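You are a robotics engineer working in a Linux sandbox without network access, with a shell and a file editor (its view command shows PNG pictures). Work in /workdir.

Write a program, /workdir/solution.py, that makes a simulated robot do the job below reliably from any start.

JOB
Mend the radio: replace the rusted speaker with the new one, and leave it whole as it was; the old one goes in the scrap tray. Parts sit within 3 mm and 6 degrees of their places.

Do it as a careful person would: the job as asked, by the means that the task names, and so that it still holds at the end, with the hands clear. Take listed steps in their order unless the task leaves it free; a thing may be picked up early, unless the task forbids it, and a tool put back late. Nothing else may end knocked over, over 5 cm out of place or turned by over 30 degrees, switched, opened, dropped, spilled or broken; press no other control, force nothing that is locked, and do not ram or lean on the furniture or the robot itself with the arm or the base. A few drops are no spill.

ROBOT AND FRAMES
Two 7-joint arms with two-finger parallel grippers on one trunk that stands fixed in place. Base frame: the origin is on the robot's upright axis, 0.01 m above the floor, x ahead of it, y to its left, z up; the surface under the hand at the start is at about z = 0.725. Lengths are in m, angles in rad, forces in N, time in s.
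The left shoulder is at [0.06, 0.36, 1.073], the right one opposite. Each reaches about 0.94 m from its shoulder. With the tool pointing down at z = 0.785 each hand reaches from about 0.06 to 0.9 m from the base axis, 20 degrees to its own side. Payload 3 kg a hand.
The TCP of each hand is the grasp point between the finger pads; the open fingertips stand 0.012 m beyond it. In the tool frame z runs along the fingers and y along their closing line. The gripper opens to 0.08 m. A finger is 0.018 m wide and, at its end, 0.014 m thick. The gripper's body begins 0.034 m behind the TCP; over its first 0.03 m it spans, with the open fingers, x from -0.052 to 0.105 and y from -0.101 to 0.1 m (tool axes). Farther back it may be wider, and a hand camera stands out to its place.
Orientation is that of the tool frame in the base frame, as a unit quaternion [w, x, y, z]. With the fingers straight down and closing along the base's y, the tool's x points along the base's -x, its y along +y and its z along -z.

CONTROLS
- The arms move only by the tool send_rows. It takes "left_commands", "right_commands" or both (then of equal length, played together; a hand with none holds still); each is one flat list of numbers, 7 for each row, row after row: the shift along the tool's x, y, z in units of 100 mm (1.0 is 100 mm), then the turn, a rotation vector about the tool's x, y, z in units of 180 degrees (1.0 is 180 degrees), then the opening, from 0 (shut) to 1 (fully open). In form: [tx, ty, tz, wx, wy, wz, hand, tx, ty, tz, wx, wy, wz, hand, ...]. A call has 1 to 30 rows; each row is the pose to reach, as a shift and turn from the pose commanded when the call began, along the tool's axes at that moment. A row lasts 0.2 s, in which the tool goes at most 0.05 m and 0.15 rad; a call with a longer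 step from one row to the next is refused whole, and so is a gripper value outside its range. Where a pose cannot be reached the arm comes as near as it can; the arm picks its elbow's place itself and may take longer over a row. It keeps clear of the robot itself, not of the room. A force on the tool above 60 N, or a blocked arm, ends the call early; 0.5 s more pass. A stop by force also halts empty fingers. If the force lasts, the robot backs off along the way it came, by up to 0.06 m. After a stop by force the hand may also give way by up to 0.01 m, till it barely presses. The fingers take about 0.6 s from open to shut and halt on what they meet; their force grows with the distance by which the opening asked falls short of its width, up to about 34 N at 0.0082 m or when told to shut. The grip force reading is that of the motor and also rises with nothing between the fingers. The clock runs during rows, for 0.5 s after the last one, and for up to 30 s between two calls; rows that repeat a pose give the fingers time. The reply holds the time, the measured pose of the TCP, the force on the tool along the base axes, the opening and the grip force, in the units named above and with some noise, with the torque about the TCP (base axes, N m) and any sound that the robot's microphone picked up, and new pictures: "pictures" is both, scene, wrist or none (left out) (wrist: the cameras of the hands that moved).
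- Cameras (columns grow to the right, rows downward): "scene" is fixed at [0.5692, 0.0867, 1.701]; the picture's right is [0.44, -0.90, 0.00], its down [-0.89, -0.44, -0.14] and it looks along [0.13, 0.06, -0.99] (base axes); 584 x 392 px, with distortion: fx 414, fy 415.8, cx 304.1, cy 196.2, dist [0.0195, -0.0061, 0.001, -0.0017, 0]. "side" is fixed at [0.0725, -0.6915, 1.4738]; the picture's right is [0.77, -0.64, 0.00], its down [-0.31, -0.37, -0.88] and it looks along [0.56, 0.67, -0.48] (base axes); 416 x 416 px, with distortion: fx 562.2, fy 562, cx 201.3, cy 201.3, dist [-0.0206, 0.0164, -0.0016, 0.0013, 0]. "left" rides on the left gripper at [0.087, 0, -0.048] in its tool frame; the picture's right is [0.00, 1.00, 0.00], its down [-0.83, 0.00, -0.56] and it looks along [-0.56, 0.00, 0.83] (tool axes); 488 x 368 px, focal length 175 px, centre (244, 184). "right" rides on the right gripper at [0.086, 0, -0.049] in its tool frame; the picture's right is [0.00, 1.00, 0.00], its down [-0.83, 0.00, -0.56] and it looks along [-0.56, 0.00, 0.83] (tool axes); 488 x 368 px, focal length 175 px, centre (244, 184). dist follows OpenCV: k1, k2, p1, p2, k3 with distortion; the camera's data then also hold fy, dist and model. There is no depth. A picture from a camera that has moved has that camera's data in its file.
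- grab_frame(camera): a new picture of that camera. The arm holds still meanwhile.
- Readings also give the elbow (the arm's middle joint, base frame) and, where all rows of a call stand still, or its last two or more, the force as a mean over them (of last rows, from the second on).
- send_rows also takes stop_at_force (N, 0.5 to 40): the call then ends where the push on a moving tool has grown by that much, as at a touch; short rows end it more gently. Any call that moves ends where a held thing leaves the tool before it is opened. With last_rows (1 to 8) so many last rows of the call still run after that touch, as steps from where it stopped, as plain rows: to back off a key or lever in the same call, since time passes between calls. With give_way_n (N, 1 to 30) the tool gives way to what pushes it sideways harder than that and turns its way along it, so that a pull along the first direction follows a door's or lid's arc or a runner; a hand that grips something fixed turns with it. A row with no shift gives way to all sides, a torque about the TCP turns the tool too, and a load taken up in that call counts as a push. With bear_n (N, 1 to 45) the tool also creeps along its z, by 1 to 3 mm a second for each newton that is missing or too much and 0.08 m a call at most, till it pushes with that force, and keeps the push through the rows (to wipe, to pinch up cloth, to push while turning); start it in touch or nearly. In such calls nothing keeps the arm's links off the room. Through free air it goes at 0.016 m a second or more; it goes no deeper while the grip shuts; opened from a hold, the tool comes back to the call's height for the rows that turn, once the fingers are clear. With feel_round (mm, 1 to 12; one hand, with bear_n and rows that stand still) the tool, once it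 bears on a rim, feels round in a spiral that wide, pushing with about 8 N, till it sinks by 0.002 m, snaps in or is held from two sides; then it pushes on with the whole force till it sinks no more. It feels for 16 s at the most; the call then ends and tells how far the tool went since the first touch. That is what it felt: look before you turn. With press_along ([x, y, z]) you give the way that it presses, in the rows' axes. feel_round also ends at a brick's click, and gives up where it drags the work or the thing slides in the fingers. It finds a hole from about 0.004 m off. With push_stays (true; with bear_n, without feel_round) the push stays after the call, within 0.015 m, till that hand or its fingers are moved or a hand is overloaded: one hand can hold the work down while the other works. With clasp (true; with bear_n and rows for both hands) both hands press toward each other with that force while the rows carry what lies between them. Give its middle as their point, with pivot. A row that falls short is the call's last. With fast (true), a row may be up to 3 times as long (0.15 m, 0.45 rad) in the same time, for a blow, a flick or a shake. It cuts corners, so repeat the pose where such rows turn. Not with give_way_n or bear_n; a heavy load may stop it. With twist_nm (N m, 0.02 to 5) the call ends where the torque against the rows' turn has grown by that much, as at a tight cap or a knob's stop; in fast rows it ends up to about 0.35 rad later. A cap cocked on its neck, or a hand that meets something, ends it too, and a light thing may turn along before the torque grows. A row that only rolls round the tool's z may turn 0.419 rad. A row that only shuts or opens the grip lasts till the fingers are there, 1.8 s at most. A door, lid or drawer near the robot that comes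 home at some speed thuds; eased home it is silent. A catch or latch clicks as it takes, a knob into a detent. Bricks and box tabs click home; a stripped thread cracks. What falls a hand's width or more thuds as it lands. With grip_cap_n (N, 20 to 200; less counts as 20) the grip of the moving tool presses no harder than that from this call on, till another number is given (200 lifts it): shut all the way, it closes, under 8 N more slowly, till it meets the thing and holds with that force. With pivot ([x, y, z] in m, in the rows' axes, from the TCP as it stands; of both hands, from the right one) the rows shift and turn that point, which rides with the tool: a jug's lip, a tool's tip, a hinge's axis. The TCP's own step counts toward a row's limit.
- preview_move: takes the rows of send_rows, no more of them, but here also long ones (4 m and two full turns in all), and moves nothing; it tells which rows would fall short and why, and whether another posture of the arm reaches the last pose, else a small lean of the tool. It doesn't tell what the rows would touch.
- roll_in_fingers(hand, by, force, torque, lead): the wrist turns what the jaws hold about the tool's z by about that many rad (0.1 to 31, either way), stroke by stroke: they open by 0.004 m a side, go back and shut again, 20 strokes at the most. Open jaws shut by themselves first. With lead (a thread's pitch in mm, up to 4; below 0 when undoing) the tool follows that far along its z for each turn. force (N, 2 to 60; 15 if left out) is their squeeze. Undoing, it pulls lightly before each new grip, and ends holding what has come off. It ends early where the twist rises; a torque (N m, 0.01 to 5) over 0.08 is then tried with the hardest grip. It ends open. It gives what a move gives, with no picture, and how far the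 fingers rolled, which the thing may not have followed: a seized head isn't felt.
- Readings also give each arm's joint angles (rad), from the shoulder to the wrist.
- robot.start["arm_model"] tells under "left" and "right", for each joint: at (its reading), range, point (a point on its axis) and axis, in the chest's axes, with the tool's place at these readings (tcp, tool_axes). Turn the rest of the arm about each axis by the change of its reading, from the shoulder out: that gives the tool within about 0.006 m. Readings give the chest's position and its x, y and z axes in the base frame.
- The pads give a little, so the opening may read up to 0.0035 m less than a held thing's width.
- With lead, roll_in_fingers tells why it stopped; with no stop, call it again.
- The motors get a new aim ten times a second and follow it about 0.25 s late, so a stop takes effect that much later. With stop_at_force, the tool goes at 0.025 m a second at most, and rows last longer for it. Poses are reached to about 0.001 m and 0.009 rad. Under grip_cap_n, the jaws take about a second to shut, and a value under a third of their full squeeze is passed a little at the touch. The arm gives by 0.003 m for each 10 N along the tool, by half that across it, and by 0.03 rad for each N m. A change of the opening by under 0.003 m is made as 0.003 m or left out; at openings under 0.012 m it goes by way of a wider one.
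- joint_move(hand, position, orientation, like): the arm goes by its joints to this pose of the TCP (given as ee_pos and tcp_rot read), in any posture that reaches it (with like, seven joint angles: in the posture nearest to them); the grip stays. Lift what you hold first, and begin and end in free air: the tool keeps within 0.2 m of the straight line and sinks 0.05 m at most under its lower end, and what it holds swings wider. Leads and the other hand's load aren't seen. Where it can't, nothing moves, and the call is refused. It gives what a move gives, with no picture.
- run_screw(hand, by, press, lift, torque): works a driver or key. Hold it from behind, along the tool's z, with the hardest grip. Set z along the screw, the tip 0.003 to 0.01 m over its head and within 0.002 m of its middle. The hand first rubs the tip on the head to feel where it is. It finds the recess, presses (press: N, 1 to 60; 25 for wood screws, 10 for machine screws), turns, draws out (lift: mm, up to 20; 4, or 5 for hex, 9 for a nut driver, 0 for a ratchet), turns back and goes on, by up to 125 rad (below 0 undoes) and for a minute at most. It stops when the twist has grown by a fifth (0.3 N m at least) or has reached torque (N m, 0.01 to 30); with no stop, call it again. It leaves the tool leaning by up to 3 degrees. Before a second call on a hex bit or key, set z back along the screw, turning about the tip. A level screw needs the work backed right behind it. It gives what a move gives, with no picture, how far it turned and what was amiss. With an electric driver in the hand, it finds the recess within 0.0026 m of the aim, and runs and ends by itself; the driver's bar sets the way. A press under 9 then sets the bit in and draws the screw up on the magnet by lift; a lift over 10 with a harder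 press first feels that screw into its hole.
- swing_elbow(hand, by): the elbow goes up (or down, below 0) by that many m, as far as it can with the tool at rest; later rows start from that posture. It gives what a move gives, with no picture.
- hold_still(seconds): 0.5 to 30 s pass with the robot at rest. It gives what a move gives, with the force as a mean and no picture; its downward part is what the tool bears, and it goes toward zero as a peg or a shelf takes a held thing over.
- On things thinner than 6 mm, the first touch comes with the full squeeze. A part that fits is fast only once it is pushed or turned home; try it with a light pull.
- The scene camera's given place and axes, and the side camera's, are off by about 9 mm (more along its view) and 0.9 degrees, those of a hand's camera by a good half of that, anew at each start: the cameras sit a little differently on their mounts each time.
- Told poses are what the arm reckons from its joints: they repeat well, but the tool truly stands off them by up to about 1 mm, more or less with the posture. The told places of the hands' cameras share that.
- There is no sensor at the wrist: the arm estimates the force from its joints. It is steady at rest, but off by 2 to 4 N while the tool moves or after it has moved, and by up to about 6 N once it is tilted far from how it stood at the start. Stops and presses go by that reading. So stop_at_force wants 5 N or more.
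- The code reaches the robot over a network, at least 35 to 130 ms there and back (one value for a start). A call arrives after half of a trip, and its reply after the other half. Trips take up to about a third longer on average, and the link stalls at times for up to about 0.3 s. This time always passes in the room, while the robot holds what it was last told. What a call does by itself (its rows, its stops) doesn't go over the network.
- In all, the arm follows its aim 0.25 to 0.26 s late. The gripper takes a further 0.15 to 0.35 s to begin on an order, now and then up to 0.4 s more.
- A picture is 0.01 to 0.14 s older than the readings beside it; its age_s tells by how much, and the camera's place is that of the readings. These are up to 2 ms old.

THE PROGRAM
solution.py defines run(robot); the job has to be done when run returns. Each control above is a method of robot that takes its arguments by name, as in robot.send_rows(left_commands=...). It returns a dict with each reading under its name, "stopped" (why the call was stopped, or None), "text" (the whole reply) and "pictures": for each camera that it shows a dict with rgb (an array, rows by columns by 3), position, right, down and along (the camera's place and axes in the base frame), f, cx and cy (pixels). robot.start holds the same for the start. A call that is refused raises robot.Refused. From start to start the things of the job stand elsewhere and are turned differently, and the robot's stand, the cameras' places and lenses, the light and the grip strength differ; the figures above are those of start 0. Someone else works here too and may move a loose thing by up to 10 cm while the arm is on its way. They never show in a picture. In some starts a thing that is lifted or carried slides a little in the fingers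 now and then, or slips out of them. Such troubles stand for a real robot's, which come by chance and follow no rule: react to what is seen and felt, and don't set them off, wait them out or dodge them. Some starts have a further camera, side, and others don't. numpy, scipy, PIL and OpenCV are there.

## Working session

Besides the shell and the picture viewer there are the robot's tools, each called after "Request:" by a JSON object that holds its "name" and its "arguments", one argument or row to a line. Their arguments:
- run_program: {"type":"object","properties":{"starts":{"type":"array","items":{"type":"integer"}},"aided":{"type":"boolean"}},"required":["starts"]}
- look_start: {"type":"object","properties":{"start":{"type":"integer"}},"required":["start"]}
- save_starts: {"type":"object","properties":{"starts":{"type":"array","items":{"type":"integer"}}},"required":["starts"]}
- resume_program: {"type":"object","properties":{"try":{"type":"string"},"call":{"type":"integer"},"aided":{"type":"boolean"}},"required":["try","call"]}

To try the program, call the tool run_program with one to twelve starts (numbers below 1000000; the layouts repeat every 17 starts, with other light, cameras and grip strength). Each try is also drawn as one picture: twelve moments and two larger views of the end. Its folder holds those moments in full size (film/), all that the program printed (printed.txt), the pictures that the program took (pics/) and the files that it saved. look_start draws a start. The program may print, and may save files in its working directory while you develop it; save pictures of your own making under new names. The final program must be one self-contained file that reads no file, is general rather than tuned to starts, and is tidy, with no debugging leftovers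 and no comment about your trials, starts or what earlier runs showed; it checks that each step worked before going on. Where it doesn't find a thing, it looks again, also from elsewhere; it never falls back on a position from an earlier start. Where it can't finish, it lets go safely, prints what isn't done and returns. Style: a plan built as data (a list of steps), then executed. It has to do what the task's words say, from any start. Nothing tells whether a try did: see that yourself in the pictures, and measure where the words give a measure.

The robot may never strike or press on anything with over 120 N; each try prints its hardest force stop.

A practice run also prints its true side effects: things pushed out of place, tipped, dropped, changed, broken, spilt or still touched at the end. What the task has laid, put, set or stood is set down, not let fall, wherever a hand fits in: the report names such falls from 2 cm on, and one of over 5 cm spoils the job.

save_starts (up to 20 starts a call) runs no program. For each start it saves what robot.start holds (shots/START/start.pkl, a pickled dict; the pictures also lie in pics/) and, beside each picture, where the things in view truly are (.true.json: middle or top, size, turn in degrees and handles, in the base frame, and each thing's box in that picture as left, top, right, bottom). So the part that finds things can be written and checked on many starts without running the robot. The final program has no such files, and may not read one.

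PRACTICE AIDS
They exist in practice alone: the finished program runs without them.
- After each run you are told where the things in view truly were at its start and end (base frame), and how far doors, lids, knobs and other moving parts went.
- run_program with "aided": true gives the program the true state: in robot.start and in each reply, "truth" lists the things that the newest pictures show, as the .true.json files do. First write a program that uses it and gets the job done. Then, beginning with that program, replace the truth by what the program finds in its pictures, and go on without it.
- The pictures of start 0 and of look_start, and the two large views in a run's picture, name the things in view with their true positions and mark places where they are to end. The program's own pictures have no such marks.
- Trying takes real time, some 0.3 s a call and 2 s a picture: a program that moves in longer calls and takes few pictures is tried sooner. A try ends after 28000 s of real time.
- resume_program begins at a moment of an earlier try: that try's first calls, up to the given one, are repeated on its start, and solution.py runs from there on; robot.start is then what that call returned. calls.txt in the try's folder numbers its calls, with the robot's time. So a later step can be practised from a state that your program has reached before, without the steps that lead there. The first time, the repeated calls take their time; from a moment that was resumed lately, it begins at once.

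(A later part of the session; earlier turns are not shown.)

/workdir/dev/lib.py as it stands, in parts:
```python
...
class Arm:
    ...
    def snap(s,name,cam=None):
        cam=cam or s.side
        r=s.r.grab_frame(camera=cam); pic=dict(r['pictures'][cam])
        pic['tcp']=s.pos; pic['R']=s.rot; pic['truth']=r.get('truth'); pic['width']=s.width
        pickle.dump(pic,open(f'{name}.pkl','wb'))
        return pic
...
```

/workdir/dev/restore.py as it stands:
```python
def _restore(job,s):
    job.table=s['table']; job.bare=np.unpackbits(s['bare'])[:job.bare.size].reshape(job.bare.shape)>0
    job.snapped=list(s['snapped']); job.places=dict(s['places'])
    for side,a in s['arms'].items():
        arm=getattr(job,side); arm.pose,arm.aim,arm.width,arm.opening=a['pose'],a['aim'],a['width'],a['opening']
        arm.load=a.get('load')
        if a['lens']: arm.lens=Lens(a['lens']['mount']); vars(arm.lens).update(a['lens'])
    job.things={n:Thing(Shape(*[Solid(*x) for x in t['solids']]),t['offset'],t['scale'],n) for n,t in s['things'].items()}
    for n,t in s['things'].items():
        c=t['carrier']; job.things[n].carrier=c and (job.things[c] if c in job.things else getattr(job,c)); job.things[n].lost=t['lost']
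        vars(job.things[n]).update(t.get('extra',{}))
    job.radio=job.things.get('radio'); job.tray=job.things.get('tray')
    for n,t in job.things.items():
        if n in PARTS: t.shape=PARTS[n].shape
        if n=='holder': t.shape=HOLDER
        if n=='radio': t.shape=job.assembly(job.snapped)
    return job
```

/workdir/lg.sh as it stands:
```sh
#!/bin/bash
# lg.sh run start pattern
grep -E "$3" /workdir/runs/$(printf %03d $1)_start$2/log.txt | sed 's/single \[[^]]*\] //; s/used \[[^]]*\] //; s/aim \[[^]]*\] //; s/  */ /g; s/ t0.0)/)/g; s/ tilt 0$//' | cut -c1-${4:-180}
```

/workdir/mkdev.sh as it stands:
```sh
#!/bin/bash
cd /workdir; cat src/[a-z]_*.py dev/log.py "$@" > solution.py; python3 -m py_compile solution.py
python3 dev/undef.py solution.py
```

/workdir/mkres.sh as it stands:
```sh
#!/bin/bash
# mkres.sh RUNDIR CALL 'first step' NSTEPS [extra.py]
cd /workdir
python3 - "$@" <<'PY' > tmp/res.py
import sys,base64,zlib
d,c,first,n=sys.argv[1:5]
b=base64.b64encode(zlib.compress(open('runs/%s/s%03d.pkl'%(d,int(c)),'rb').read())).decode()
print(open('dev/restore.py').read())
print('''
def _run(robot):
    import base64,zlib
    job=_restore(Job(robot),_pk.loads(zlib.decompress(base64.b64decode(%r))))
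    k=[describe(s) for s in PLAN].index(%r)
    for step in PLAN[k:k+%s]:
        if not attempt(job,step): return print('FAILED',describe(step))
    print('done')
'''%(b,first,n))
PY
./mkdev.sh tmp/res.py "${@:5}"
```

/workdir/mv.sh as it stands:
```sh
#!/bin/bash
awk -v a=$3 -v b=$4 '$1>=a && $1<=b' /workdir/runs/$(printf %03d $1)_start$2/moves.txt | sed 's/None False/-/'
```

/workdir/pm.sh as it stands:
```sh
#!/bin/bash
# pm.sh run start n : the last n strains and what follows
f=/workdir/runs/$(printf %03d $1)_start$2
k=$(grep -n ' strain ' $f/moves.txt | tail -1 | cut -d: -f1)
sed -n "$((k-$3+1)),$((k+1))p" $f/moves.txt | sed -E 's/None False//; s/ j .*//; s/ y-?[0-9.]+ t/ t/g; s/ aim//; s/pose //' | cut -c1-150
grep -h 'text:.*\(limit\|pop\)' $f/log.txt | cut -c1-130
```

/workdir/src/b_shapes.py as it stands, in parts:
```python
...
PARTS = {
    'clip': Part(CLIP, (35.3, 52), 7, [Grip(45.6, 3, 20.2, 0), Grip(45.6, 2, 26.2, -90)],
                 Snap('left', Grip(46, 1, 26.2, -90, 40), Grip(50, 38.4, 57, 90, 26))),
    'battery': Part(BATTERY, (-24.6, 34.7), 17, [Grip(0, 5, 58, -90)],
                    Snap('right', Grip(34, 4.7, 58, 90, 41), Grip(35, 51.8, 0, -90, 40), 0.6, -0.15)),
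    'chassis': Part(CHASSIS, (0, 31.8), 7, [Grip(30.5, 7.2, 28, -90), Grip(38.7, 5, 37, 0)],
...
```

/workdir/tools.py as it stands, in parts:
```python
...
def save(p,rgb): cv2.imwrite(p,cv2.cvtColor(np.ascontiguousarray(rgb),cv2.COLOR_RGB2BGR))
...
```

```bash
cd /workdir; ./mv.sh 82 273 100 135 | sed -E 's/ j .*//' | cut -c1-190; sed -n 125,133p runs/082_start273/calls.txt | cut -c1-300
```

```text
100 left travel 4 - aim (696.7 122.9 833.2 y-95.8 t40.0) pose (696.8 122.9 833.1 y-95.8 t40.0) F -0 -0 0.9 w 0.0
101 right travel 17 - aim (693.7 97.3 821.6 y84.1 t41.0) pose (692.8 97.0 820.8 y84.2 t41.0) F -1 1 0.9 w 68.0
102 left touch_down 7 9 False aim (696.5 122.7 801.2 y-95.9 t40.0) pose (696.2 122.4 801.0 y-95.9 t40.1) F -1 2 0.6 w 0.0
103 left rise 7 7 True aim (696.5 122.7 791.2 y-95.9 t40.0) pose (696.5 123.3 791.2 y-95.8 t40.0) F -0 2 1.1 w 0.0
104 right poise 1 - aim (693.7 97.3 821.4 y84.2 t41.0) pose (692.8 97.2 821.1 y84.2 t41.0) F -2 1 1.0 w 68.0
105 right poise 6 9 False aim (693.9 97.3 796.5 y84.2 t41.0) pose (693.4 97.3 796.6 y84.2 t41.0) F 1 1 -0.2 w 68.0
106 right rise 5 7 False aim (693.8 97.4 781.9 y84.2 t41.0) pose (693.6 97.5 781.9 y84.2 t41.0) F 0 1 2.0 w 68.0
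107 right open_to 2 - aim (693.7 97.4 781.9 y84.2 t41.0) pose (693.6 97.5 781.9 y84.2 t41.0) F 0 1 1.9 w 52.1
108 left strain 4 - aim (696.5 123.2 786.2 y-95.9 t40.0) pose (696.6 123.1 791.1 y-95.9 t40.1) F -4 3 11.9 w 0.0
109 left strain 2 - aim (695.9 123.9 784.8 y-95.9 t40.0) pose (696.6 123.1 791.1 y-95.9 t40.1) F -3 1 13.8 w 0.0
110 right strain 1 - aim (693.9 97.3 783.9 y84.1 t41.0) pose (693.7 97.5 781.9 y84.1 t41.0) F 4 2 -3.7 w 52.1 | (696.6 123.2 791.1 y-96.0 t40.1) F -4 1 14
111 left strain 3 - aim (695.4 124.4 781.2 y-95.9 t40.0) pose (696.6 123.2 791.0 y-96.0 t40.2) F -5 -0 22.8 w 0.0
112 right strain 1 - aim (694.5 97.0 786.7 y84.1 t41.0) pose (693.7 97.5 781.9 y84.1 t41.0) F 4 3 -8.6 w 52.1 | (696.6 123.2 791.0 y-96.1 t40.2) F -5 -0 23
113 left strain 3 - aim (694.7 124.8 778.2 y-95.9 t40.0) pose (696.6 123.2 791.0 y-95.9 t40.2) F -5 -0 29.2 w 0.0 | (693.7 97.5 781.9 y84.1 t41.0) F 4 3 -9
114 right strain 1 - aim (695.0 96.5 789.4 y84.1 t41.0) pose (693.7 97.5 781.9 y84.1 t41.0) F 5 4 -12.5 w 52.1 | (696.6 123.2 791.0 y-95.9 t40.2) F -5 -0 30
115 left strain 2 - aim (694.0 125.3 775.4 y-95.9 t40.0) pose (696.6 123.2 791.0 y-96.0 t40.3) F -6 -2 36.0 w 0.0 | (693.7 97.5 781.9 y84.0 t41.0) F 6 4 -13
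116 right strain 1 - aim (695.7 96.0 792.1 y84.1 t41.0) pose (693.6 97.4 781.9 y84.0 t41.0) F 7 7 -18.0 w 52.1 | (696.5 123.2 791.0 y-96.1 t40.3) F -6 -1 36
117 left strain 3 - aim (693.1 125.7 772.0 y-95.9 t40.0) pose (696.3 123.2 790.9 y-96.0 t40.4) F -4 -3 41.9 w 0.0 | (693.4 97.4 781.9 y84.0 t41.0) F 7 7 -18
118 left strain 2 - aim (692.6 126.0 770.6 y-95.9 t40.0) pose (696.3 123.2 790.9 y-96.0 t40.4) F -5 -3 44.3 w 0.0 | (693.4 97.4 781.9 y84.0 t41.0) F 7 6 -18
119 right strain 1 - aim (696.6 95.4 794.8 y84.1 t41.0) pose (693.3 97.3 781.9 y84.1 t41.0) F 7 8 -23.2 w 52.1 | (696.3 123.1 790.9 y-96.1 t40.4) F -5 -3 44
120 left strain 3 - aim (691.9 126.3 767.6 y-95.9 t40.0) pose (696.1 123.1 790.9 y-96.1 t40.5) F -4 -4 50.2 w 0.0 | (693.2 97.3 781.9 y84.0 t41.0) F 7 8 -23
121 right strain 1 - aim (697.5 94.9 796.7 y84.1 t41.0) pose (693.2 97.3 781.9 y84.1 t41.0) F 6 9 -27.0 w 52.1 | (696.1 123.1 790.9 y-96.1 t40.5) F -4 -5 50
122 right strain 1 - aim (698.3 94.4 797.9 y84.1 t41.0) pose (693.3 97.3 782.0 y84.1 t41.0) F 4 7 -27.3 w 52.1 | (696.1 123.1 790.9 y-96.0 t40.5) F -3 -5 50
123 right strain 1 - aim (698.6 93.7 799.1 y84.1 t41.0) pose (693.3 97.3 782.0 y84.1 t40.9) F 4 9 -29.5 w 52.1 | (696.1 123.1 790.9 y-96.0 t40.5) F -3 -5 50
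124 right strain 1 - aim (699.1 93.2 799.9 y84.1 t41.0) pose (693.3 97.2 782.0 y84.1 t40.9) F 5 11 -31.3 w 52.1 | (696.1 123.0 790.9 y-96.0 t40.5) F -4 -4 51
125 right strain 1 - aim (699.6 92.9 800.6 y84.1 t41.0) pose (693.3 97.1 782.0 y84.1 t40.9) F 5 11 -31.0 w 52.1 | (696.1 122.9 791.0 y-95.9 t40.6) F -4 -5 50
126 right strain 1 - aim (700.2 92.6 801.3 y84.1 t41.0) pose (693.4 97.1 782.2 y84.3 t40.8) F 4 10 -32.1 w 52.1 | (696.2 122.9 791.0 y-95.9 t40.6) F -4 -5 51
127 right strain 1 - aim (700.5 92.0 802.0 y84.1 t41.0) pose (693.5 97.0 782.2 y84.3 t40.7) F 4 12 -33.7 w 52.1 | (696.2 122.8 791.1 y-95.7 t40.5) F -3 -5 51
128 right strain 1 - aim (700.9 91.7 802.7 y84.1 t41.0) pose (693.5 97.0 782.1 y84.3 t40.7) F 4 11 -33.7 w 52.1 | (696.0 122.5 791.1 y-95.8 t40.6) F -4 -5 51
130 right pull 1 - aim (693.5 97.9 787.7 y84.2 t41.1) pose (693.3 98.8 786.6 y84.2 t41.1) F -1 -1 -2.3 w 52.1
131 left pull_off 1 - aim (696.7 123.1 792.9 y-95.8 t40.0) pose (696.9 123.8 791.9 y-95.6 t40.2) F -1 2 -0.2 w 0.0
132 left open_to 2 - aim (696.8 123.3 792.6 y-95.8 t40.1) pose (696.9 123.6 792.1 y-95.7 t40.3) F -1 2 -0.2 w 9.9
133 left advance 6 - aim (699.1 145.8 819.5 y-95.8 t40.1) pose (699.3 146.0 819.6 y-95.8 t40.1) F -1 0 -0.2 w 9.9
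134 left stand_by 10 - aim (619.9 479.6 949.7 y-45.0 t0.1) pose (619.8 478.7 949.7 y-45.0 t0.3) F -1 2 1.9 w 9.9
135 right rise 6 - aim (693.3 98.1 811.0 y84.2 t41.1) pose (692.9 98.7 810.3 y84.2 t41.1) F -0 -0 -1.0 w 52.1
125 197.7 s send_rows
126 198.4 s send_rows
127 199.2 s send_rows
128 199.9 s send_rows
129 200.8 s send_rows
130 201.6 s send_rows
131 202.3 s send_rows
132 203.7 s send_rows
133 205.4 s send_rows
```

View /workdir/runs/082_start273/film/10_195s.png

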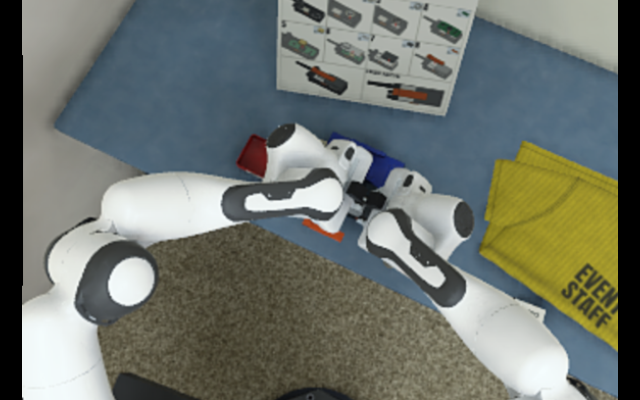

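```bash
cd /workdir; cat > tmp/var.py <<'EOF'
_p = PARTS['battery']
PARTS['battery'] = _p._replace(snap=_p.snap._replace(down=_p.snap.down._replace(y=37)))
EOF
./mkres.sh 082_start273 96 'take out battery' 1 tmp/var.py
```

```text
(no output)
```

Request:
{"name": "resume_program", "arguments": {
  "try": "082_start273",
  "call": 96
}}

```text
start 273: the program crashed; ended at 157 s after 0 calls; force stops 0; side effects: mend case was pushed out of place; picture: runs/083_start273/film.png
truly, at the start (base frame, m): new speaker middle [0.667, 0.008, 0.735], turned -93.0 degrees; radio chassis middle [0.81, 0.152, 0.775], turned -96.0 degrees; flat battery pack middle [0.808, 0.129, 0.776], turned -96.0 degrees; belt clip middle [0.813, 0.184, 0.79], turned -96.0 degrees; scrap tray top [0.732, 0.38, 0.733], turned -96.0 degrees; scrap tray middle [0.732, 0.38, 0.741], turned -96.0 degrees; log book middle [0.587, -0.319, 0.738], turned -92.0 degrees
truly, at the end (base frame, m): new speaker middle [0.603, 0.008, 0.735], turned -93.0 degrees; radio chassis middle [0.692, 0.088, 0.767], turned -96.0 degrees; flat battery pack middle [0.69, 0.066, 0.769], turned -96.0 degrees; belt clip middle [0.62, 0.183, 0.735], turned -96.0 degrees; scrap tray top [0.732, 0.38, 0.733], turned -96.0 degrees; radio housing middle [0.696, 0.137, 0.756], turned -96.0 degrees; scrap tray middle [0.732, 0.38, 0.741], turned -96.0 degrees; yellow t-shirt middle [0.763, -0.466, 0.734], its own corners (two of the hem, then the upper outer ends) [[1.001, -0.209, 0.731], [0.951, -0.705, 0.731], [0.603, -0.819, 0.732], [0.94, -0.185, 0.732]], the middle of its top edge [0.888, -0.566, 0.735], 61% lying open; log book middle [0.587, -0.319, 0.738], turned -92.0 degrees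; radio service leaflet middle [1.058, 0.224, 0.867], turned -80.0 degrees
Traceback (most recent call last):
  File "solution.py", line 2295, in run
    try: _run(_Robot(robot))
         ~~~~^^^^^^^^^^^^^^^
  File "solution.py", line 2322, in _run
    if not attempt(job,step): return print('FAILED',describe(step))
           ~~~~~~~^^^^^^^^^^
  File "solution.py", line 2289, in attempt
                   ~~^^^^^^^^^^^^^^^^^^^^^^^^^^^^^^^^^^^^^^^^^^^^^^^^^^^^^^^^^^^^^^^^^^^^^^^^^^^^^^^^^^^^^^^^^^^^^^^^^^^^^^^^^^^^^^^^^^^^^^^^^^^^^^^^^^^^^^^^^^^^^^^^^^^^^^^^^^^^^^^^^^^^^^^^^^^^^^^^^^^^^^^^^^^^^^^^^^^^^^^^^^^^^^^^^^^^^
TypeError: 'Part' object is not callable

During handling of the above exception, another exception occurred:

Traceback (most recent call last):
  File "solution.py", line 2296, in run
    except Exception: _p(_tb.format_exc()); _bi.print(_tb.format_exc()[-700:])
                      ~~^^^^^^^^^^^^^^^^^^
TypeError: 'Part' object is not callable
```

```bash
cd /workdir; cat > tmp/var.py <<'EOF'
_bat = PARTS['battery']
PARTS['battery'] = _bat._replace(snap=_bat.snap._replace(down=_bat.snap.down._replace(y=37)))
EOF
./mkres.sh 082_start273 96 'take out battery' 1 tmp/var.py
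```

```text
(no output)
```

Request:
{"name": "resume_program", "arguments": {
  "try": "082_start273",
  "call": 96
}}

```text
start 273: the program ran to its end; ended at 284 s after 75 calls; force stops 0; side effects: mend case was pushed out of place; picture: runs/084_start273/film.png
truly, at the start (base frame, m): new speaker middle [0.667, 0.008, 0.735], turned -93.0 degrees; radio chassis middle [0.81, 0.152, 0.775], turned -96.0 degrees; flat battery pack middle [0.808, 0.129, 0.776], turned -96.0 degrees; belt clip middle [0.813, 0.184, 0.79], turned -96.0 degrees; scrap tray top [0.732, 0.38, 0.733], turned -96.0 degrees; scrap tray middle [0.732, 0.38, 0.741], turned -96.0 degrees; log book middle [0.587, -0.319, 0.738], turned -92.0 degrees
truly, at the end (base frame, m): new speaker middle [0.603, 0.008, 0.735], turned -93.0 degrees; radio chassis middle [0.692, 0.088, 0.767], turned -96.0 degrees; flat battery pack middle [0.628, -0.089, 0.737], turned -95.0 degrees; belt clip middle [0.62, 0.183, 0.735], turned -96.0 degrees; scrap tray top [0.732, 0.38, 0.733], turned -96.0 degrees; radio housing middle [0.696, 0.137, 0.756], turned -96.0 degrees; log book middle [0.587, -0.319, 0.738], turned -92.0 degrees; yellow t-shirt middle [0.763, -0.466, 0.734], its own corners (two of the hem, then the upper outer ends) [[1.001, -0.209, 0.731], [0.951, -0.705, 0.731], [0.603, -0.819, 0.732], [0.94, -0.185, 0.732]], the middle of its top edge [0.888, -0.566, 0.735], 61% lying open
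[38] take out battery: the load slipped in the right hand
[46] take out battery: the battery is not in its seat
[75] done
calls 75 pics 9 sim 284 real 149
```

```bash
cd /workdir; ./mv.sh 84 273 24 42 | sed -E 's/ j .*//' | cut -c1-190; grep -E "text:|POP" runs/084_start273/log.txt | cut -c1-200
```

```text
24 left strain 2 - aim (691.7 127.4 768.0 y-95.8 t40.0) pose (695.4 124.3 791.0 y-95.9 t40.3) F -8 -3 51.7 w 0.0 | (692.5 96.7 782.5 y84.0 t40.9) F 6 7 -23
25 right strain 1 - aim (695.8 94.1 796.9 y84.2 t40.9) pose (692.5 96.6 782.5 y84.0 t40.9) F 7 10 -26.7 w 51.9 | (695.4 124.3 791.0 y-95.9 t40.3) F -8 -3 52
26 right strain 1 - aim (696.7 93.7 798.4 y84.2 t40.9) pose (692.5 96.5 782.5 y84.0 t40.9) F 5 8 -27.8 w 51.9 | (695.5 124.2 791.0 y-95.9 t40.3) F -8 -3 52
27 right strain 1 - aim (697.2 93.1 799.7 y84.2 t40.9) pose (692.6 96.4 782.5 y84.0 t40.9) F 6 10 -31.5 w 51.9 | (695.5 124.1 791.0 y-95.9 t40.3) F -8 -4 52
28 right strain 1 - aim (697.9 92.7 800.4 y84.2 t40.9) pose (692.7 96.4 782.6 y84.1 t40.7) F 3 9 -30.4 w 51.9 | (695.5 124.0 791.1 y-95.8 t40.3) F -4 -5 51
29 right strain 1 - aim (698.2 92.1 801.3 y84.2 t40.9) pose (692.7 96.3 782.6 y84.1 t40.7) F 4 10 -32.0 w 51.9 | (695.5 124.0 791.1 y-95.8 t40.4) F -4 -6 51
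30 right strain 1 - aim (698.5 91.7 802.0 y84.2 t40.9) pose (692.5 96.4 782.3 y84.1 t40.7) F 4 11 -33.8 w 51.9 | (695.4 123.9 791.2 y-95.8 t40.4) F -4 -6 51
31 right strain 1 - aim (699.0 91.2 802.7 y84.2 t40.9) pose (692.4 96.1 782.3 y84.1 t40.7) F 4 12 -33.7 w 51.9 | (695.4 123.5 790.9 y-95.8 t40.4) F -4 -6 52
32 right strain 1 - aim (699.3 90.8 803.4 y84.2 t40.9) pose (692.5 96.0 782.5 y84.4 t40.5) F 3 11 -34.9 w 51.9 | (695.5 123.4 791.0 y-95.6 t40.5) F -4 -6 52
35 left send 1 - aim (696.5 124.7 793.3 y-95.7 t40.0) pose (696.2 124.3 793.2 y-95.6 t40.0) F 0 2 -1.3 w 0.0
35 left pull_off 1 - aim (696.5 124.7 793.3 y-95.7 t40.0) pose (696.2 124.3 793.2 y-95.6 t40.0) F 0 2 -1.3 w 0.0
36 left open_to 2 - aim (696.4 124.5 793.3 y-95.6 t40.0) pose (696.2 124.2 793.3 y-95.5 t40.0) F 0 2 -1.4 w 9.9
37 left advance 6 - aim (698.6 146.8 820.2 y-95.6 t40.0) pose (698.7 146.7 820.3 y-95.6 t40.0) F 0 1 0.2 w 9.9
38 left stand_by 10 - aim (620.0 480.3 950.0 y-45.0 t0.1) pose (620.1 480.9 950.6 y-45.1 t0.4) F 0 0 -0.3 w 9.9
39 left open_to 2 - aim (620.3 480.3 949.9 y-45.0 t0.2) pose (620.8 480.4 949.9 y-45.0 t0.3) F 0 1 0.2 w 0.0
40 left open_to 2 - aim (620.4 480.3 949.9 y-45.0 t0.2) pose (620.8 480.4 949.9 y-45.0 t0.3) F 0 1 -0.1 w 9.9
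41 right rise 10 20 False aim (699.4 90.4 849.7 y84.2 t41.0) pose (699.0 90.7 849.6 y84.2 t41.0) F -1 2 0.5 w 0.0
42 right open_to 2 - aim (699.3 90.5 849.6 y84.2 t41.0) pose (699.0 90.7 849.6 y84.2 t41.0) F -1 2 0.3 w 0.0
  33       text: ['heard: pop', 'stopped in row 1 (right hand): the held thing left the tool; the commanded pose is now the measured one']
  34       text: ['stopped in row 1 (right hand): the held thing left the tool; the commanded pose is now the measured one']
```

```bash
cd /workdir; ./lg.sh 84 273 '.' 200 | sed -n 1,40p; ls runs/084_start273/pics
```

```text
 0 == STEP take out battery t=0 real 0 cpu 1 rss 86 87
 2 track v1 radio True (692.9 88.8 729.7 y-5.8) joint [ 0.37 -0.03 0.34] e0.48 c0.91 e0.69 c0.92 
 6 settle left 0 [-0.03 0.05 -0.23 -0.02 -0.11 -0.1 ] spare 138
 7 touch_down left dz -1.2
 9 settle right 0 [-0.21 -0.76 0.43 0.14 -0.06 -0.27] spare 86
 11 grasp battery right (34, 4.7, 58, 90, 41) dw -1.4 off [ 0.24 -0.69 0.48]
 33 text: ['heard: pop', 'stopped in row 1 (right hand): the held thing left the tool; the commanded pose is now the measured one']
 34 text: ['stopped in row 1 (right hand): the held thing left the tool; the commanded pose is now the measured one']
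 38 !! take out battery: the load slipped in the right hand
 46 track v2 radio True (692.6 88.7 729.7 y-6.4) joint [-0.36 -0.12 -0.59] e0.10 c0.45 e0.79 c0.74 
 46 track v2 battery False (690.1 66.2 761.6 y-6.4) joint [-0. 0. -0.] e0.30 c0.47 e0.36 c0.51 
 46 !! take out battery: the battery is not in its seat
 57 track v4 radio True (692.7 88.6 729.7 y-6.1) joint [ 0.14 -0.04 0.24] e0.70 c0.87 e0.71 c0.89 
 57 lie v5 battery True c0.37 e0.62 g0.39 tilt 0 at [ 8. -28. 43.] alt c0.27 t180 
 57 found battery (697.4 59.6 765.0 y-2.4) 
 57 rests battery False False
 58 PINCH left battery cost 5 (697.4 59.6 791.3 y-92.4) w52.6 o66.6 d9.0
 59 settle left 0 [ 0. 0.27 0.03 0.16 -0.17 0.13] spare 98
 61 pinched w51.9 [ 0.39 -0.48 9.07]
 64 let_go battery (628.3 -88.3 729.7 y-5.8) held at [-0. 0. -0.18 0. 0. 0.1 ] push -0.5
 69 track v6 battery True (628.9 -88.0 729.7 y-5.5) joint [0.63 0.33 0.31] e0.25 c0.77 e0.59 c0.86 
 75 lie v9 battery True c0.59 e0.66 g0.53 tilt 0 at [ -45. -183. 7.] alt c0.55 t179 
 75 found battery (628.9 -88.5 729.0 y-5.4) 
 75 rests battery True False
 75 !! done
120_left.json
120_left.png
122_left.json
122_left.png
172_left.json
172_left.png
180_left.json
180_left.png
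182_left.json
182_left.png
184_left.json
184_left.png
198_left.json
198_left.png
200_left.json
200_left.png
202_left.json
202_left.png
204_left.json
204_left.png
```

```bash
cd /workdir; python3 - <<'EOF'
from PIL import Image
d='runs/084_start273/pics/'
ims=[Image.open(d+n+'_left.png').convert('RGB') for n in ('122','172','180','184')]
W=Image.new('RGB',(976,736))
for i,im in enumerate(ims):
    W.paste(im.crop((122,92,366,276)).resize((488,368),Image.LANCZOS),((i%2)*488,(i//2)*368))
W.save('tmp/a.png')
EOF
```

```text
(no output)
```

View /workdir/tmp/a.png

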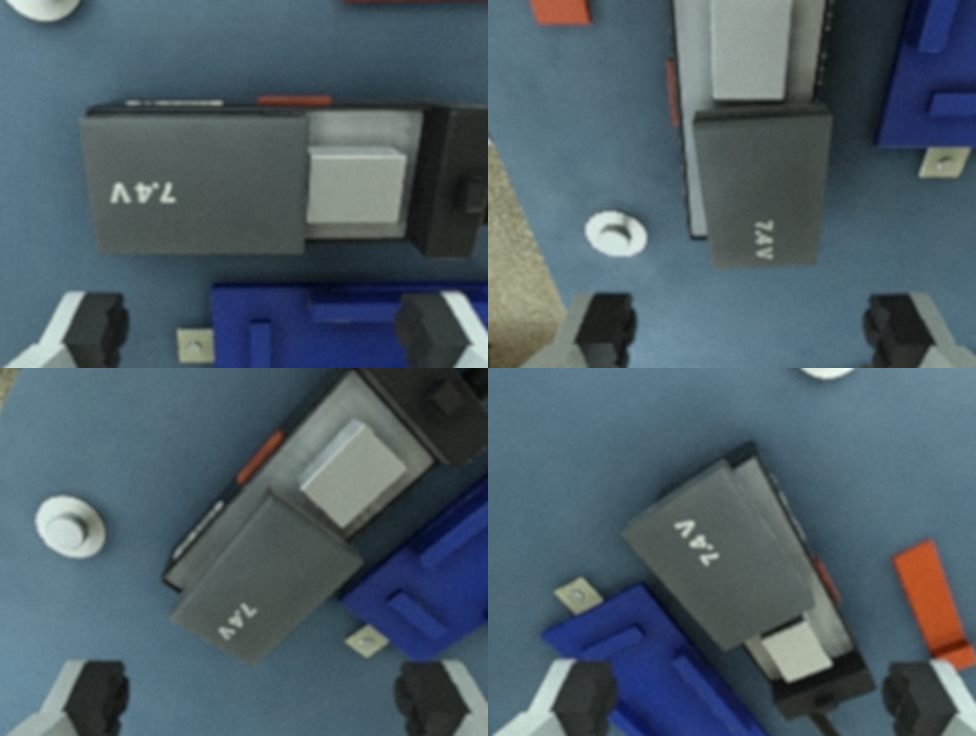

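```bash
cd /workdir; cat > tmp/var.py <<'EOF'
_bat = PARTS['battery']
PARTS['battery'] = _bat._replace(snap=_bat.snap._replace(down=_bat.snap.down._replace(y=36), pull_slant=0.7))
EOF
./mkres.sh 082_start273 96 'take out battery' 1 tmp/var.py
```

```text
(no output)
```

Request:
{"name": "resume_program", "arguments": {
  "try": "082_start273",
  "call": 96
}}

```text
start 273: the program ran to its end; ended at 224 s after 47 calls; force stops 0; side effects: mend case was pushed out of place; picture: runs/085_start273/film.png
truly, at the start (base frame, m): new speaker middle [0.667, 0.008, 0.735], turned -93.0 degrees; radio chassis middle [0.81, 0.152, 0.775], turned -96.0 degrees; flat battery pack middle [0.808, 0.129, 0.776], turned -96.0 degrees; belt clip middle [0.813, 0.184, 0.79], turned -96.0 degrees; scrap tray top [0.732, 0.38, 0.733], turned -96.0 degrees; scrap tray middle [0.732, 0.38, 0.741], turned -96.0 degrees; log book middle [0.587, -0.319, 0.738], turned -92.0 degrees
truly, at the end (base frame, m): new speaker middle [0.603, 0.008, 0.735], turned -93.0 degrees; radio chassis middle [0.692, 0.088, 0.767], turned -96.0 degrees; flat battery pack middle [0.628, -0.087, 0.737], turned -96.0 degrees; belt clip middle [0.62, 0.183, 0.735], turned -96.0 degrees; scrap tray top [0.732, 0.38, 0.733], turned -96.0 degrees; radio housing middle [0.696, 0.137, 0.756], turned -96.0 degrees; scrap tray middle [0.732, 0.38, 0.741], turned -96.0 degrees; yellow t-shirt middle [0.763, -0.466, 0.734], its own corners (two of the hem, then the upper outer ends) [[1.001, -0.209, 0.731], [0.951, -0.705, 0.731], [0.603, -0.819, 0.732], [0.94, -0.185, 0.732]], the middle of its top edge [0.888, -0.566, 0.735], 61% lying open
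[47] done
calls 47 pics 2 sim 224 real 105
```

```bash
cd /workdir; ./pm.sh 85 273 6; tail -5 runs/082_start273/solution.py; for s in 2001 908431 230 215 304 287 2003; do echo $s; ./pm.sh 82 $s 2 | head -2; done
```

```text
29 right strain 1  (698.5 91.5 800.6 t41.0) (692.8 96.0 782.0 t40.9) F 4 12 -32.5 w 51.9 | (695.7 122.9 790.8 t40.7) F -5 -6 53
30 right strain 1  (698.9 91.0 801.3 t41.0) (692.8 96.2 782.1 t40.9) F 5 14 -34.4 w 51.9 | (695.5 122.7 790.8 t40.6) F -5 -6 53
31 right strain 1  (699.4 90.5 802.0 t41.0) (692.7 96.1 782.1 t40.9) F 4 13 -34.1 w 51.9 | (695.5 122.6 790.9 t40.6) F -5 -7 54
32 right strain 1  (699.8 90.1 802.7 t41.0) (692.9 96.0 782.2 t40.8) F 3 14 -35.6 w 51.9 | (695.6 122.4 790.9 t40.6) F -5 -7 54
33 right strain 1  (700.0 89.7 803.4 t41.0) (692.9 95.8 782.2 t40.8) F 3 14 -35.3 w 51.9 | (695.7 122.2 790.9 t40.7) F -5 -7 53
34 right strain 1  (700.1 89.3 804.3 t41.0) (699.9 89.5 804.8 t41.1) F -1 0 -1.3 w 51.9 | (696.4 123.9 790.9 t40.5) F -1 -5 50
35 right pull 3  (693.4 97.3 805.0 t41.0) (693.1 97.4 805.3 t41.0) F -1 -0 -0.8 w 51.9 | (696.4 124.0 790.9 t40.5) F -1 -5 50
  34       text: ['heard: pop']
    _S['t0']=_tm.time()
    try: _run(_Robot(robot))
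    except Exception: _p(_tb.format_exc()); _bi.print(_tb.format_exc()[-700:])
    _bi.print('calls',_S['calls'],'pics',_S['n'],'sim %.0f real %.0f'%(_S['t'],_tm.time()-_S['t0']))
PLAN = PLAN[:[describe(s) for s in PLAN].index('take out chassis')]
2001
127 right strain 1  (676.9 115.0 814.2 t41.0) (669.2 120.7 794.1 t40.9) F 3 12 -36.3 w 59.8 | (670.0 146.5 804.4 t40.6) F -4 -8 51
128 right strain 1  (677.3 114.4 815.0 t41.0) (677.5 114.1 815.4 t41.1) F -2 0 -1.4 w 59.8 | (670.1 146.5 804.4 t40.5) F -3 -7 49
908431
132 right strain 1  (701.1 87.4 812.7 t40.9) (694.3 92.4 791.5 t40.5) F 3 11 -37.0 w 55.1 | (698.0 117.8 800.9 t40.6) F -5 -9 50
133 right strain 1  (701.2 86.9 813.9 t41.0) (701.0 87.2 815.0 t41.0) F -0 -2 -1.8 w 55.1 | (699.8 120.1 800.5 t40.3) F 1 -8 48
230
129 right strain 1  (701.5 90.6 813.8 t40.8) (695.0 96.5 795.4 t40.7) F 3 10 -34.1 w 55.9 | (697.8 122.9 805.7 t40.7) F -4 -5 52
130 right strain 1  (701.7 89.6 814.7 t40.8) (701.7 88.9 815.3 t40.9) F 2 -1 -2.3 w 55.9 | (697.9 123.0 805.7 t40.6) F -1 -5 50
215
132 right strain 1  (659.4 139.1 812.8 t40.9) (651.7 144.1 794.6 t40.8) F 3 10 -35.0 w 56.9 | (651.7 170.7 806.5 t40.6) F -3 -7 50
133 right strain 1  (660.1 138.2 814.9 t40.8) (660.7 137.8 818.2 t40.8) F 2 -1 0.0 w 56.9 | (651.7 170.7 806.4 t40.4) F -1 -6 49
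304
131 right strain 1  (700.6 90.0 806.5 t41.0) (693.5 95.2 787.7 t40.9) F 4 9 -32.0 w 53.6 | (696.7 121.1 797.8 t40.3) F -4 -6 51
132 right strain 1  (701.1 89.2 807.3 t41.0) (701.2 88.9 807.7 t41.0) F 1 1 -1.1 w 53.6 | (696.8 121.0 797.8 t40.4) F -2 -6 49
287
131 right strain 1  (700.7 89.6 805.8 t41.0) (694.6 94.7 787.5 t40.9) F 5 9 -32.4 w 53.3 | (696.5 120.1 797.2 t40.5) F -5 -5 50
132 right strain 1  (701.5 88.9 806.9 t41.0) (702.3 88.7 807.8 t41.0) F -0 -2 0.0 w 53.3 | (696.5 119.7 797.1 t40.6) F -2 -7 48
2003
111 left strain 3  (661.8 164.3 804.4 t40.0) (662.7 163.1 812.5 t39.9) F -2 -1 19.8 w 0.0
112 right strain 1  (662.1 136.2 807.0 t41.1) (661.9 136.3 806.6 t41.1) F -0 1 -2.4 w 59.7 | (662.7 163.1 812.5 t40.1) F -2 -1 20
```

```bash
cd /workdir; cp -r src bak/15; sed -i 's/Grip(35, 51.8, 0, -90, 40), 0.6, -0.15/Grip(36, 51.8, 0, -90, 40), 0.7, -0.15/' src/b_shapes.py; grep -n "51.8, 0, -90" src/b_shapes.py; echo "PLAN = PLAN[:[describe(s) for s in PLAN].index('take out chassis')]" > tmp/short.py; ./mkdev.sh tmp/short.py
```

```text
100:                    Snap('right', Grip(34, 4.7, 58, 90, 41), Grip(36, 51.8, 0, -90, 40), 0.7, -0.15)),
```

Request:
{"name": "run_program", "arguments": {
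  "starts": [2001,908431,230,215,273,287]
}}

```text
start 2001: the program ran to its end; ended at 240 s after 144 calls; force stops 0; side effects: mend case was pushed out of place; picture: runs/086_start2001/film.png
truly, at the start (base frame, m): new speaker middle [0.651, 0.037, 0.742], turned -125.0 degrees; radio chassis middle [0.79, 0.207, 0.787], turned -92.0 degrees; flat battery pack middle [0.789, 0.181, 0.789], turned -92.0 degrees; belt clip middle [0.791, 0.245, 0.805], turned -92.0 degrees; scrap tray top [0.698, 0.431, 0.739], turned -92.0 degrees; log book middle [0.599, -0.277, 0.744], turned -88.0 degrees; scrap tray middle [0.698, 0.431, 0.746], turned -92.0 degrees
truly, at the end (base frame, m): new speaker middle [0.645, 0.32, 0.742], turned -124.0 degrees; radio chassis middle [0.67, 0.112, 0.779], turned -92.0 degrees; flat battery pack middle [0.613, -0.054, 0.744], turned -92.0 degrees; belt clip middle [0.603, 0.433, 0.742], turned -92.0 degrees; scrap tray top [0.698, 0.431, 0.739], turned -92.0 degrees; radio housing middle [0.67, 0.168, 0.766], turned -92.0 degrees; scrap tray middle [0.698, 0.431, 0.746], turned -92.0 degrees; yellow t-shirt middle [0.784, -0.412, 0.74], its own corners (two of the hem, then the upper outer ends) [[1.004, -0.14, 0.737], [0.988, -0.638, 0.737], [0.648, -0.775, 0.738], [0.941, -0.12, 0.738]], the middle of its top edge [0.915, -0.504, 0.741], 61% lying open; radio service leaflet middle [0.966, 0.214, 0.863], turned -101.0 degrees
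[144] The radio is mended.
calls 144 pics 29 sim 240 real 300

start 908431: the program ran to its end; ended at 248 s after 152 calls; force stops 0; side effects: mend case was pushed out of place; picture: runs/086_start908431/film.png
truly, at the start (base frame, m): new speaker middle [0.824, -0.044, 0.743], turned -110.0 degrees; radio chassis middle [0.807, 0.122, 0.784], turned -99.0 degrees; flat battery pack middle [0.803, 0.098, 0.786], turned -99.0 degrees; belt clip middle [0.812, 0.156, 0.8], turned -99.0 degrees; scrap tray top [0.742, 0.355, 0.74], turned -99.0 degrees; scrap tray middle [0.742, 0.355, 0.747], turned -99.0 degrees; log book middle [0.558, -0.335, 0.745], turned -95.0 degrees
truly, at the end (base frame, m): new speaker middle [0.606, 0.032, 0.743], turned -110.0 degrees; radio chassis middle [0.691, 0.088, 0.776], turned -99.0 degrees; flat battery pack middle [0.652, -0.057, 0.744], turned -99.0 degrees; belt clip middle [0.62, 0.192, 0.742], turned -99.0 degrees; scrap tray top [0.742, 0.355, 0.74], turned -99.0 degrees; radio housing middle [0.698, 0.139, 0.765], turned -99.0 degrees; scrap tray middle [0.742, 0.355, 0.747], turned -99.0 degrees; radio service leaflet middle [1.051, 0.115, 0.876], turned -97.0 degrees
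[152] The radio is mended.
calls 152 pics 28 sim 248 real 318

start 230: the program ran to its end; ended at 238 s after 148 calls; force stops 0; side effects: mend case was pushed out of place; picture: runs/086_start230/film.png
truly, at the start (base frame, m): new speaker middle [0.715, -0.094, 0.747], turned -84.0 degrees; radio chassis middle [0.816, 0.146, 0.79], turned -98.0 degrees; flat battery pack middle [0.813, 0.122, 0.791], turned -98.0 degrees; belt clip middle [0.821, 0.181, 0.806], turned -98.0 degrees; scrap tray top [0.746, 0.377, 0.745], turned -98.0 degrees; log book middle [0.578, -0.316, 0.75], turned -94.0 degrees; scrap tray middle [0.746, 0.377, 0.753], turned -98.0 degrees
truly, at the end (base frame, m): new speaker middle [0.588, -0.137, 0.747], turned -83.0 degrees; radio chassis middle [0.694, 0.087, 0.782], turned -97.0 degrees; flat battery pack middle [0.669, -0.065, 0.749], turned -98.0 degrees; belt clip middle [0.628, 0.248, 0.747], turned -98.0 degrees; scrap tray top [0.746, 0.377, 0.745], turned -98.0 degrees; radio housing middle [0.699, 0.138, 0.77], turned -97.0 degrees; scrap tray middle [0.746, 0.377, 0.753], turned -98.0 degrees; log book middle [0.578, -0.316, 0.75], turned -94.0 degrees; yellow t-shirt middle [0.749, -0.469, 0.746], its own corners (two of the hem, then the upper outer ends) [[0.995, -0.221, 0.743], [0.929, -0.714, 0.743], [0.577, -0.817, 0.744], [0.934, -0.194, 0.744]], the middle of its top edge [0.87, -0.574, 0.747], 61% lying open; radio service leaflet middle [1.029, 0.214, 0.866], turned -81.0 degrees
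[148] The radio is mended.
calls 148 pics 28 sim 238 real 308

start 215: the program ran to its end; ended at 236 s after 146 calls; force stops 0; side effects: mend case was pushed out of place; picture: runs/086_start215/film.png
truly, at the start (base frame, m): new speaker middle [0.766, 0.021, 0.747], turned -94.0 degrees; radio chassis middle [0.788, 0.271, 0.789], turned -88.0 degrees; flat battery pack middle [0.789, 0.247, 0.791], turned -88.0 degrees; belt clip middle [0.787, 0.306, 0.806], turned -88.0 degrees; scrap tray top [0.681, 0.488, 0.744], turned -88.0 degrees; log book middle [0.629, -0.224, 0.75], turned -84.0 degrees; scrap tray middle [0.681, 0.488, 0.751], turned -88.0 degrees; radio housing middle [0.785, 0.324, 0.777], turned -88.0 degrees
truly, at the end (base frame, m): new speaker middle [0.62, -0.104, 0.747], turned -94.0 degrees; radio chassis middle [0.653, 0.135, 0.781], turned -88.0 degrees; flat battery pack middle [0.74, 0.008, 0.749], turned -89.0 degrees; belt clip middle [0.587, 0.408, 0.746], turned -89.0 degrees; scrap tray top [0.681, 0.488, 0.744], turned -88.0 degrees; radio housing middle [0.65, 0.188, 0.769], turned -88.0 degrees; scrap tray middle [0.681, 0.488, 0.751], turned -88.0 degrees; log book middle [0.629, -0.224, 0.75], turned -84.0 degrees; yellow t-shirt middle [0.823, -0.347, 0.745], its own corners (two of the hem, then the upper outer ends) [[1.025, -0.061, 0.742], [1.041, -0.559, 0.742], [0.711, -0.718, 0.744], [0.961, -0.045, 0.743]], the middle of its top edge [0.96, -0.43, 0.746], 61% lying open
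[138] UNWIND left [-0.878, 0.271, 0.691] [-0.838, 0.262, 0.648]
[146] The radio is mended.
calls 146 pics 28 sim 236 real 425

start 273: the program ran to its end; ended at 227 s after 145 calls; force stops 0; side effects: mend case was pushed out of place; picture: runs/086_start273/film.png
truly, at the start (base frame, m): new speaker middle [0.667, 0.008, 0.735], turned -93.0 degrees; radio chassis middle [0.81, 0.152, 0.775], turned -96.0 degrees; flat battery pack middle [0.808, 0.129, 0.776], turned -96.0 degrees; belt clip middle [0.813, 0.184, 0.79], turned -96.0 degrees; scrap tray top [0.732, 0.38, 0.733], turned -96.0 degrees; scrap tray middle [0.732, 0.38, 0.741], turned -96.0 degrees; log book middle [0.587, -0.319, 0.738], turned -92.0 degrees
truly, at the end (base frame, m): new speaker middle [0.602, 0.008, 0.735], turned -93.0 degrees; radio chassis middle [0.696, 0.085, 0.767], turned -93.0 degrees; flat battery pack middle [0.628, -0.088, 0.737], turned -96.0 degrees; belt clip middle [0.608, 0.176, 0.735], turned -91.0 degrees; scrap tray top [0.732, 0.38, 0.733], turned -96.0 degrees; radio housing middle [0.698, 0.133, 0.756], turned -93.0 degrees; scrap tray middle [0.732, 0.38, 0.741], turned -96.0 degrees; yellow t-shirt middle [0.763, -0.466, 0.734], its own corners (two of the hem, then the upper outer ends) [[1.001, -0.209, 0.731], [0.951, -0.705, 0.731], [0.603, -0.819, 0.732], [0.94, -0.185, 0.732]], the middle of its top edge [0.888, -0.566, 0.735], 61% lying open
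[145] The radio is mended.
calls 145 pics 28 sim 227 real 290

start 287: the program ran to its end; ended at 232 s after 143 calls; force stops 0; side effects: mend case was pushed out of place; picture: runs/086_start287/film.png
truly, at the start (base frame, m): new speaker middle [0.735, -0.078, 0.741], turned -118.0 degrees; radio chassis middle [0.815, 0.149, 0.781], turned -96.0 degrees; flat battery pack middle [0.813, 0.126, 0.783], turned -96.0 degrees; belt clip middle [0.819, 0.183, 0.797], turned -96.0 degrees; scrap tray top [0.739, 0.379, 0.738], turned -96.0 degrees; log book middle [0.589, -0.319, 0.743], turned -92.0 degrees; scrap tray middle [0.739, 0.379, 0.745], turned -96.0 degrees
truly, at the end (base frame, m): new speaker middle [0.596, -0.128, 0.741], turned -118.0 degrees; radio chassis middle [0.693, 0.088, 0.773], turned -96.0 degrees; flat battery pack middle [0.677, -0.047, 0.742], turned -96.0 degrees; belt clip middle [0.62, 0.184, 0.74], turned -96.0 degrees; scrap tray top [0.739, 0.379, 0.738], turned -96.0 degrees; radio housing middle [0.696, 0.138, 0.762], turned -96.0 degrees; scrap tray middle [0.739, 0.379, 0.745], turned -96.0 degrees; log book middle [0.589, -0.319, 0.743], turned -92.0 degrees; yellow t-shirt middle [0.764, -0.468, 0.739], its own corners (two of the hem, then the upper outer ends) [[1.003, -0.213, 0.736], [0.95, -0.708, 0.736], [0.601, -0.82, 0.737], [0.942, -0.188, 0.737]], the middle of its top edge [0.888, -0.569, 0.74], 61% lying open
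[143] The radio is mended.
calls 143 pics 28 sim 231 real 301
```

```bash
cd /workdir; for s in 2001 908431 230 215 273 287; do echo $s; ./pm.sh 86 $s 2 | head -2; done; ./mv.sh 86 273 76 90 | sed -E 's/ j .*//' | cut -c1-180
```

```text
2001
130 right strain 1  (675.4 114.8 813.1 t41.0) (668.5 121.4 793.1 t40.9) F 3 15 -36.6 w 59.8 | (668.3 148.2 804.6 t40.7) F -4 -7 54
131 right strain 1  (676.1 114.2 815.0 t41.0) (677.0 113.6 817.8 t40.9) F -2 -1 -0.2 w 59.8 | (668.3 148.2 804.5 t40.7) F -3 -6 53
908431
138 right strain 1  (699.1 87.2 811.1 t41.2) (693.0 93.1 790.7 t41.0) F 4 14 -37.4 w 55.1 | (697.1 118.5 800.6 t40.7) F -5 -10 54
139 right strain 1  (699.4 86.3 811.9 t41.2) (699.5 85.8 812.2 t41.3) F -1 -1 -1.2 w 55.1 | (697.6 120.7 800.7 t40.5) F -2 -9 49
230
134 right strain 1  (701.1 87.5 811.8 t41.1) (694.8 94.3 795.3 t41.2) F 6 13 -33.3 w 55.9 | (698.2 120.2 805.6 t40.4) F -5 -6 55
135 right strain 1  (701.7 86.9 812.7 t41.0) (701.9 86.9 813.0 t40.9) F 2 -1 -1.8 w 55.9 | (698.5 120.3 805.6 t40.3) F -0 -8 50
215
131 right strain 1  (660.7 136.5 814.9 t40.8) (653.0 142.5 795.5 t40.7) F 4 12 -34.9 w 56.7 | (651.9 169.9 806.6 t40.3) F -5 -7 51
132 right strain 1  (661.5 135.6 815.7 t40.8) (661.8 135.2 816.0 t40.8) F 1 0 -2.6 w 56.7 | (652.0 169.7 806.5 t40.2) F -2 -7 49
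273
131 right strain 1  (704.3 86.6 802.2 t41.0) (696.5 91.8 782.1 t40.6) F 4 14 -35.8 w 52.1 | (697.9 118.4 791.3 t40.6) F -5 -9 51
132 right strain 1  (704.5 85.7 803.0 t41.0) (703.8 84.8 803.3 t41.1) F -1 0 0.7 w 52.1 | (699.3 121.3 791.1 t40.4) F 0 -4 46
287
129 right strain 1  (700.8 88.9 806.0 t40.9) (693.8 94.5 787.6 t40.8) F 6 11 -31.7 w 53.3 | (696.4 121.1 797.0 t40.5) F -5 -8 52
130 right strain 1  (700.9 88.1 806.8 t40.9) (699.5 87.9 807.2 t40.8) F 1 -2 -0.7 w 53.3 | (696.5 121.0 797.0 t40.6) F -3 -8 50
76 right rise 6 7 True aim (697.4 130.2 780.4 y84.2 t26.0) pose (697.9 130.0 780.4 y84.2 t25.9) F -1 1 1.4 w 51.9
77 left poise 1 - aim (700.6 161.4 834.0 y-95.9 t40.0) pose (700.6 161.4 833.9 y-95.9 t40.0) F -1 1 1.4 w 38.7
78 left poise 6 9 False aim (700.7 161.3 807.2 y-95.9 t40.0) pose (701.2 161.2 807.4 y-96.0 t39.9) F -1 1 1.5 w 38.7
79 left rise 5 7 False aim (700.8 161.5 794.3 y-95.9 t40.0) pose (700.9 161.8 794.3 y-95.9 t40.0) F -2 1 0.2 w 38.7
80 left open_to 2 - aim (700.8 161.6 794.3 y-95.9 t40.0) pose (700.9 161.8 794.3 y-95.9 t40.0) F -1 1 -0.1 w 23.5
81 right strain 4 - aim (697.3 130.4 775.4 y84.2 t26.0) pose (697.3 130.0 780.2 y84.2 t26.0) F -4 -2 9.1 w 51.7
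82 right strain 2 - aim (696.7 130.4 773.0 y84.2 t26.0) pose (697.3 130.0 780.1 y84.1 t26.2) F -3 -1 11.6 w 51.7
83 right strain 2 - aim (696.3 130.4 771.4 y84.2 t26.0) pose (697.4 130.0 780.1 y84.2 t26.1) F -5 -4 15.3 w 51.7
84 left strain 1 - aim (701.0 162.1 797.4 y-95.9 t40.0) pose (700.9 162.1 797.9 y-96.0 t39.9) F -0 2 0.1 w 23.5 | (697.5 130.2 780.1 y84.1 t26.2) F -4 -2 15
85 left pull 1 - aim (700.9 161.9 797.9 y-95.9 t40.0) pose (701.0 162.2 798.0 y-95.9 t39.9) F 0 1 -0.6 w 23.5 | (697.5 130.2 780.1 y84.1 t26.2) F -4 -2 15
86 right pull_off 2 - aim (697.3 130.2 780.5 y84.2 t26.0) pose (697.1 130.0 780.5 y84.2 t25.9) F -1 1 0.9 w 51.9
87 right open_to 2 - aim (697.2 130.1 780.5 y84.2 t26.0) pose (697.1 130.0 780.5 y84.2 t25.9) F -2 1 -0.8 w 60.9
88 right advance 6 - aim (695.5 114.9 811.7 y84.2 t26.0) pose (695.1 114.8 811.1 y84.2 t25.9) F -1 0 0.6 w 60.9
89 right stand_by 16 - aim (619.9 -479.8 949.6 y45.0 t0.0) pose (619.8 -479.4 949.7 y45.0 t0.1) F -1 2 0.4 w 60.9
90 left rise 4 - aim (700.9 162.0 812.6 y-95.9 t40.0) pose (700.7 162.2 812.3 y-95.9 t40.0) F -2 3 -0.8 w 23.5
```

```bash
cd /workdir; for r in 079_start2001 079_start2003; do echo $r; grep -E "limit" runs/$r/printed.txt | cut -c1-200; done; ls -d runs/*start300 runs/*start1011; grep -l "passed its limit at 60" runs/0[5-8]*/log.txt
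```

```text
079_start2001
put in new speaker: stopped in row 2 (left hand): the force on the tool passed its limit at 60 N (the readings are from after the stop); the commanded pose is now the measured one
079_start2003
put in new speaker: stopped in row 2 (left hand): the force on the tool passed its limit at 60 N (the readings are from after the stop); the commanded pose is now the measured one
runs/073_start300
runs/075_start1011
runs/059_start267/log.txt
runs/065_start276/log.txt
runs/072_start289/log.txt
runs/073_start299/log.txt
runs/073_start300/log.txt
```

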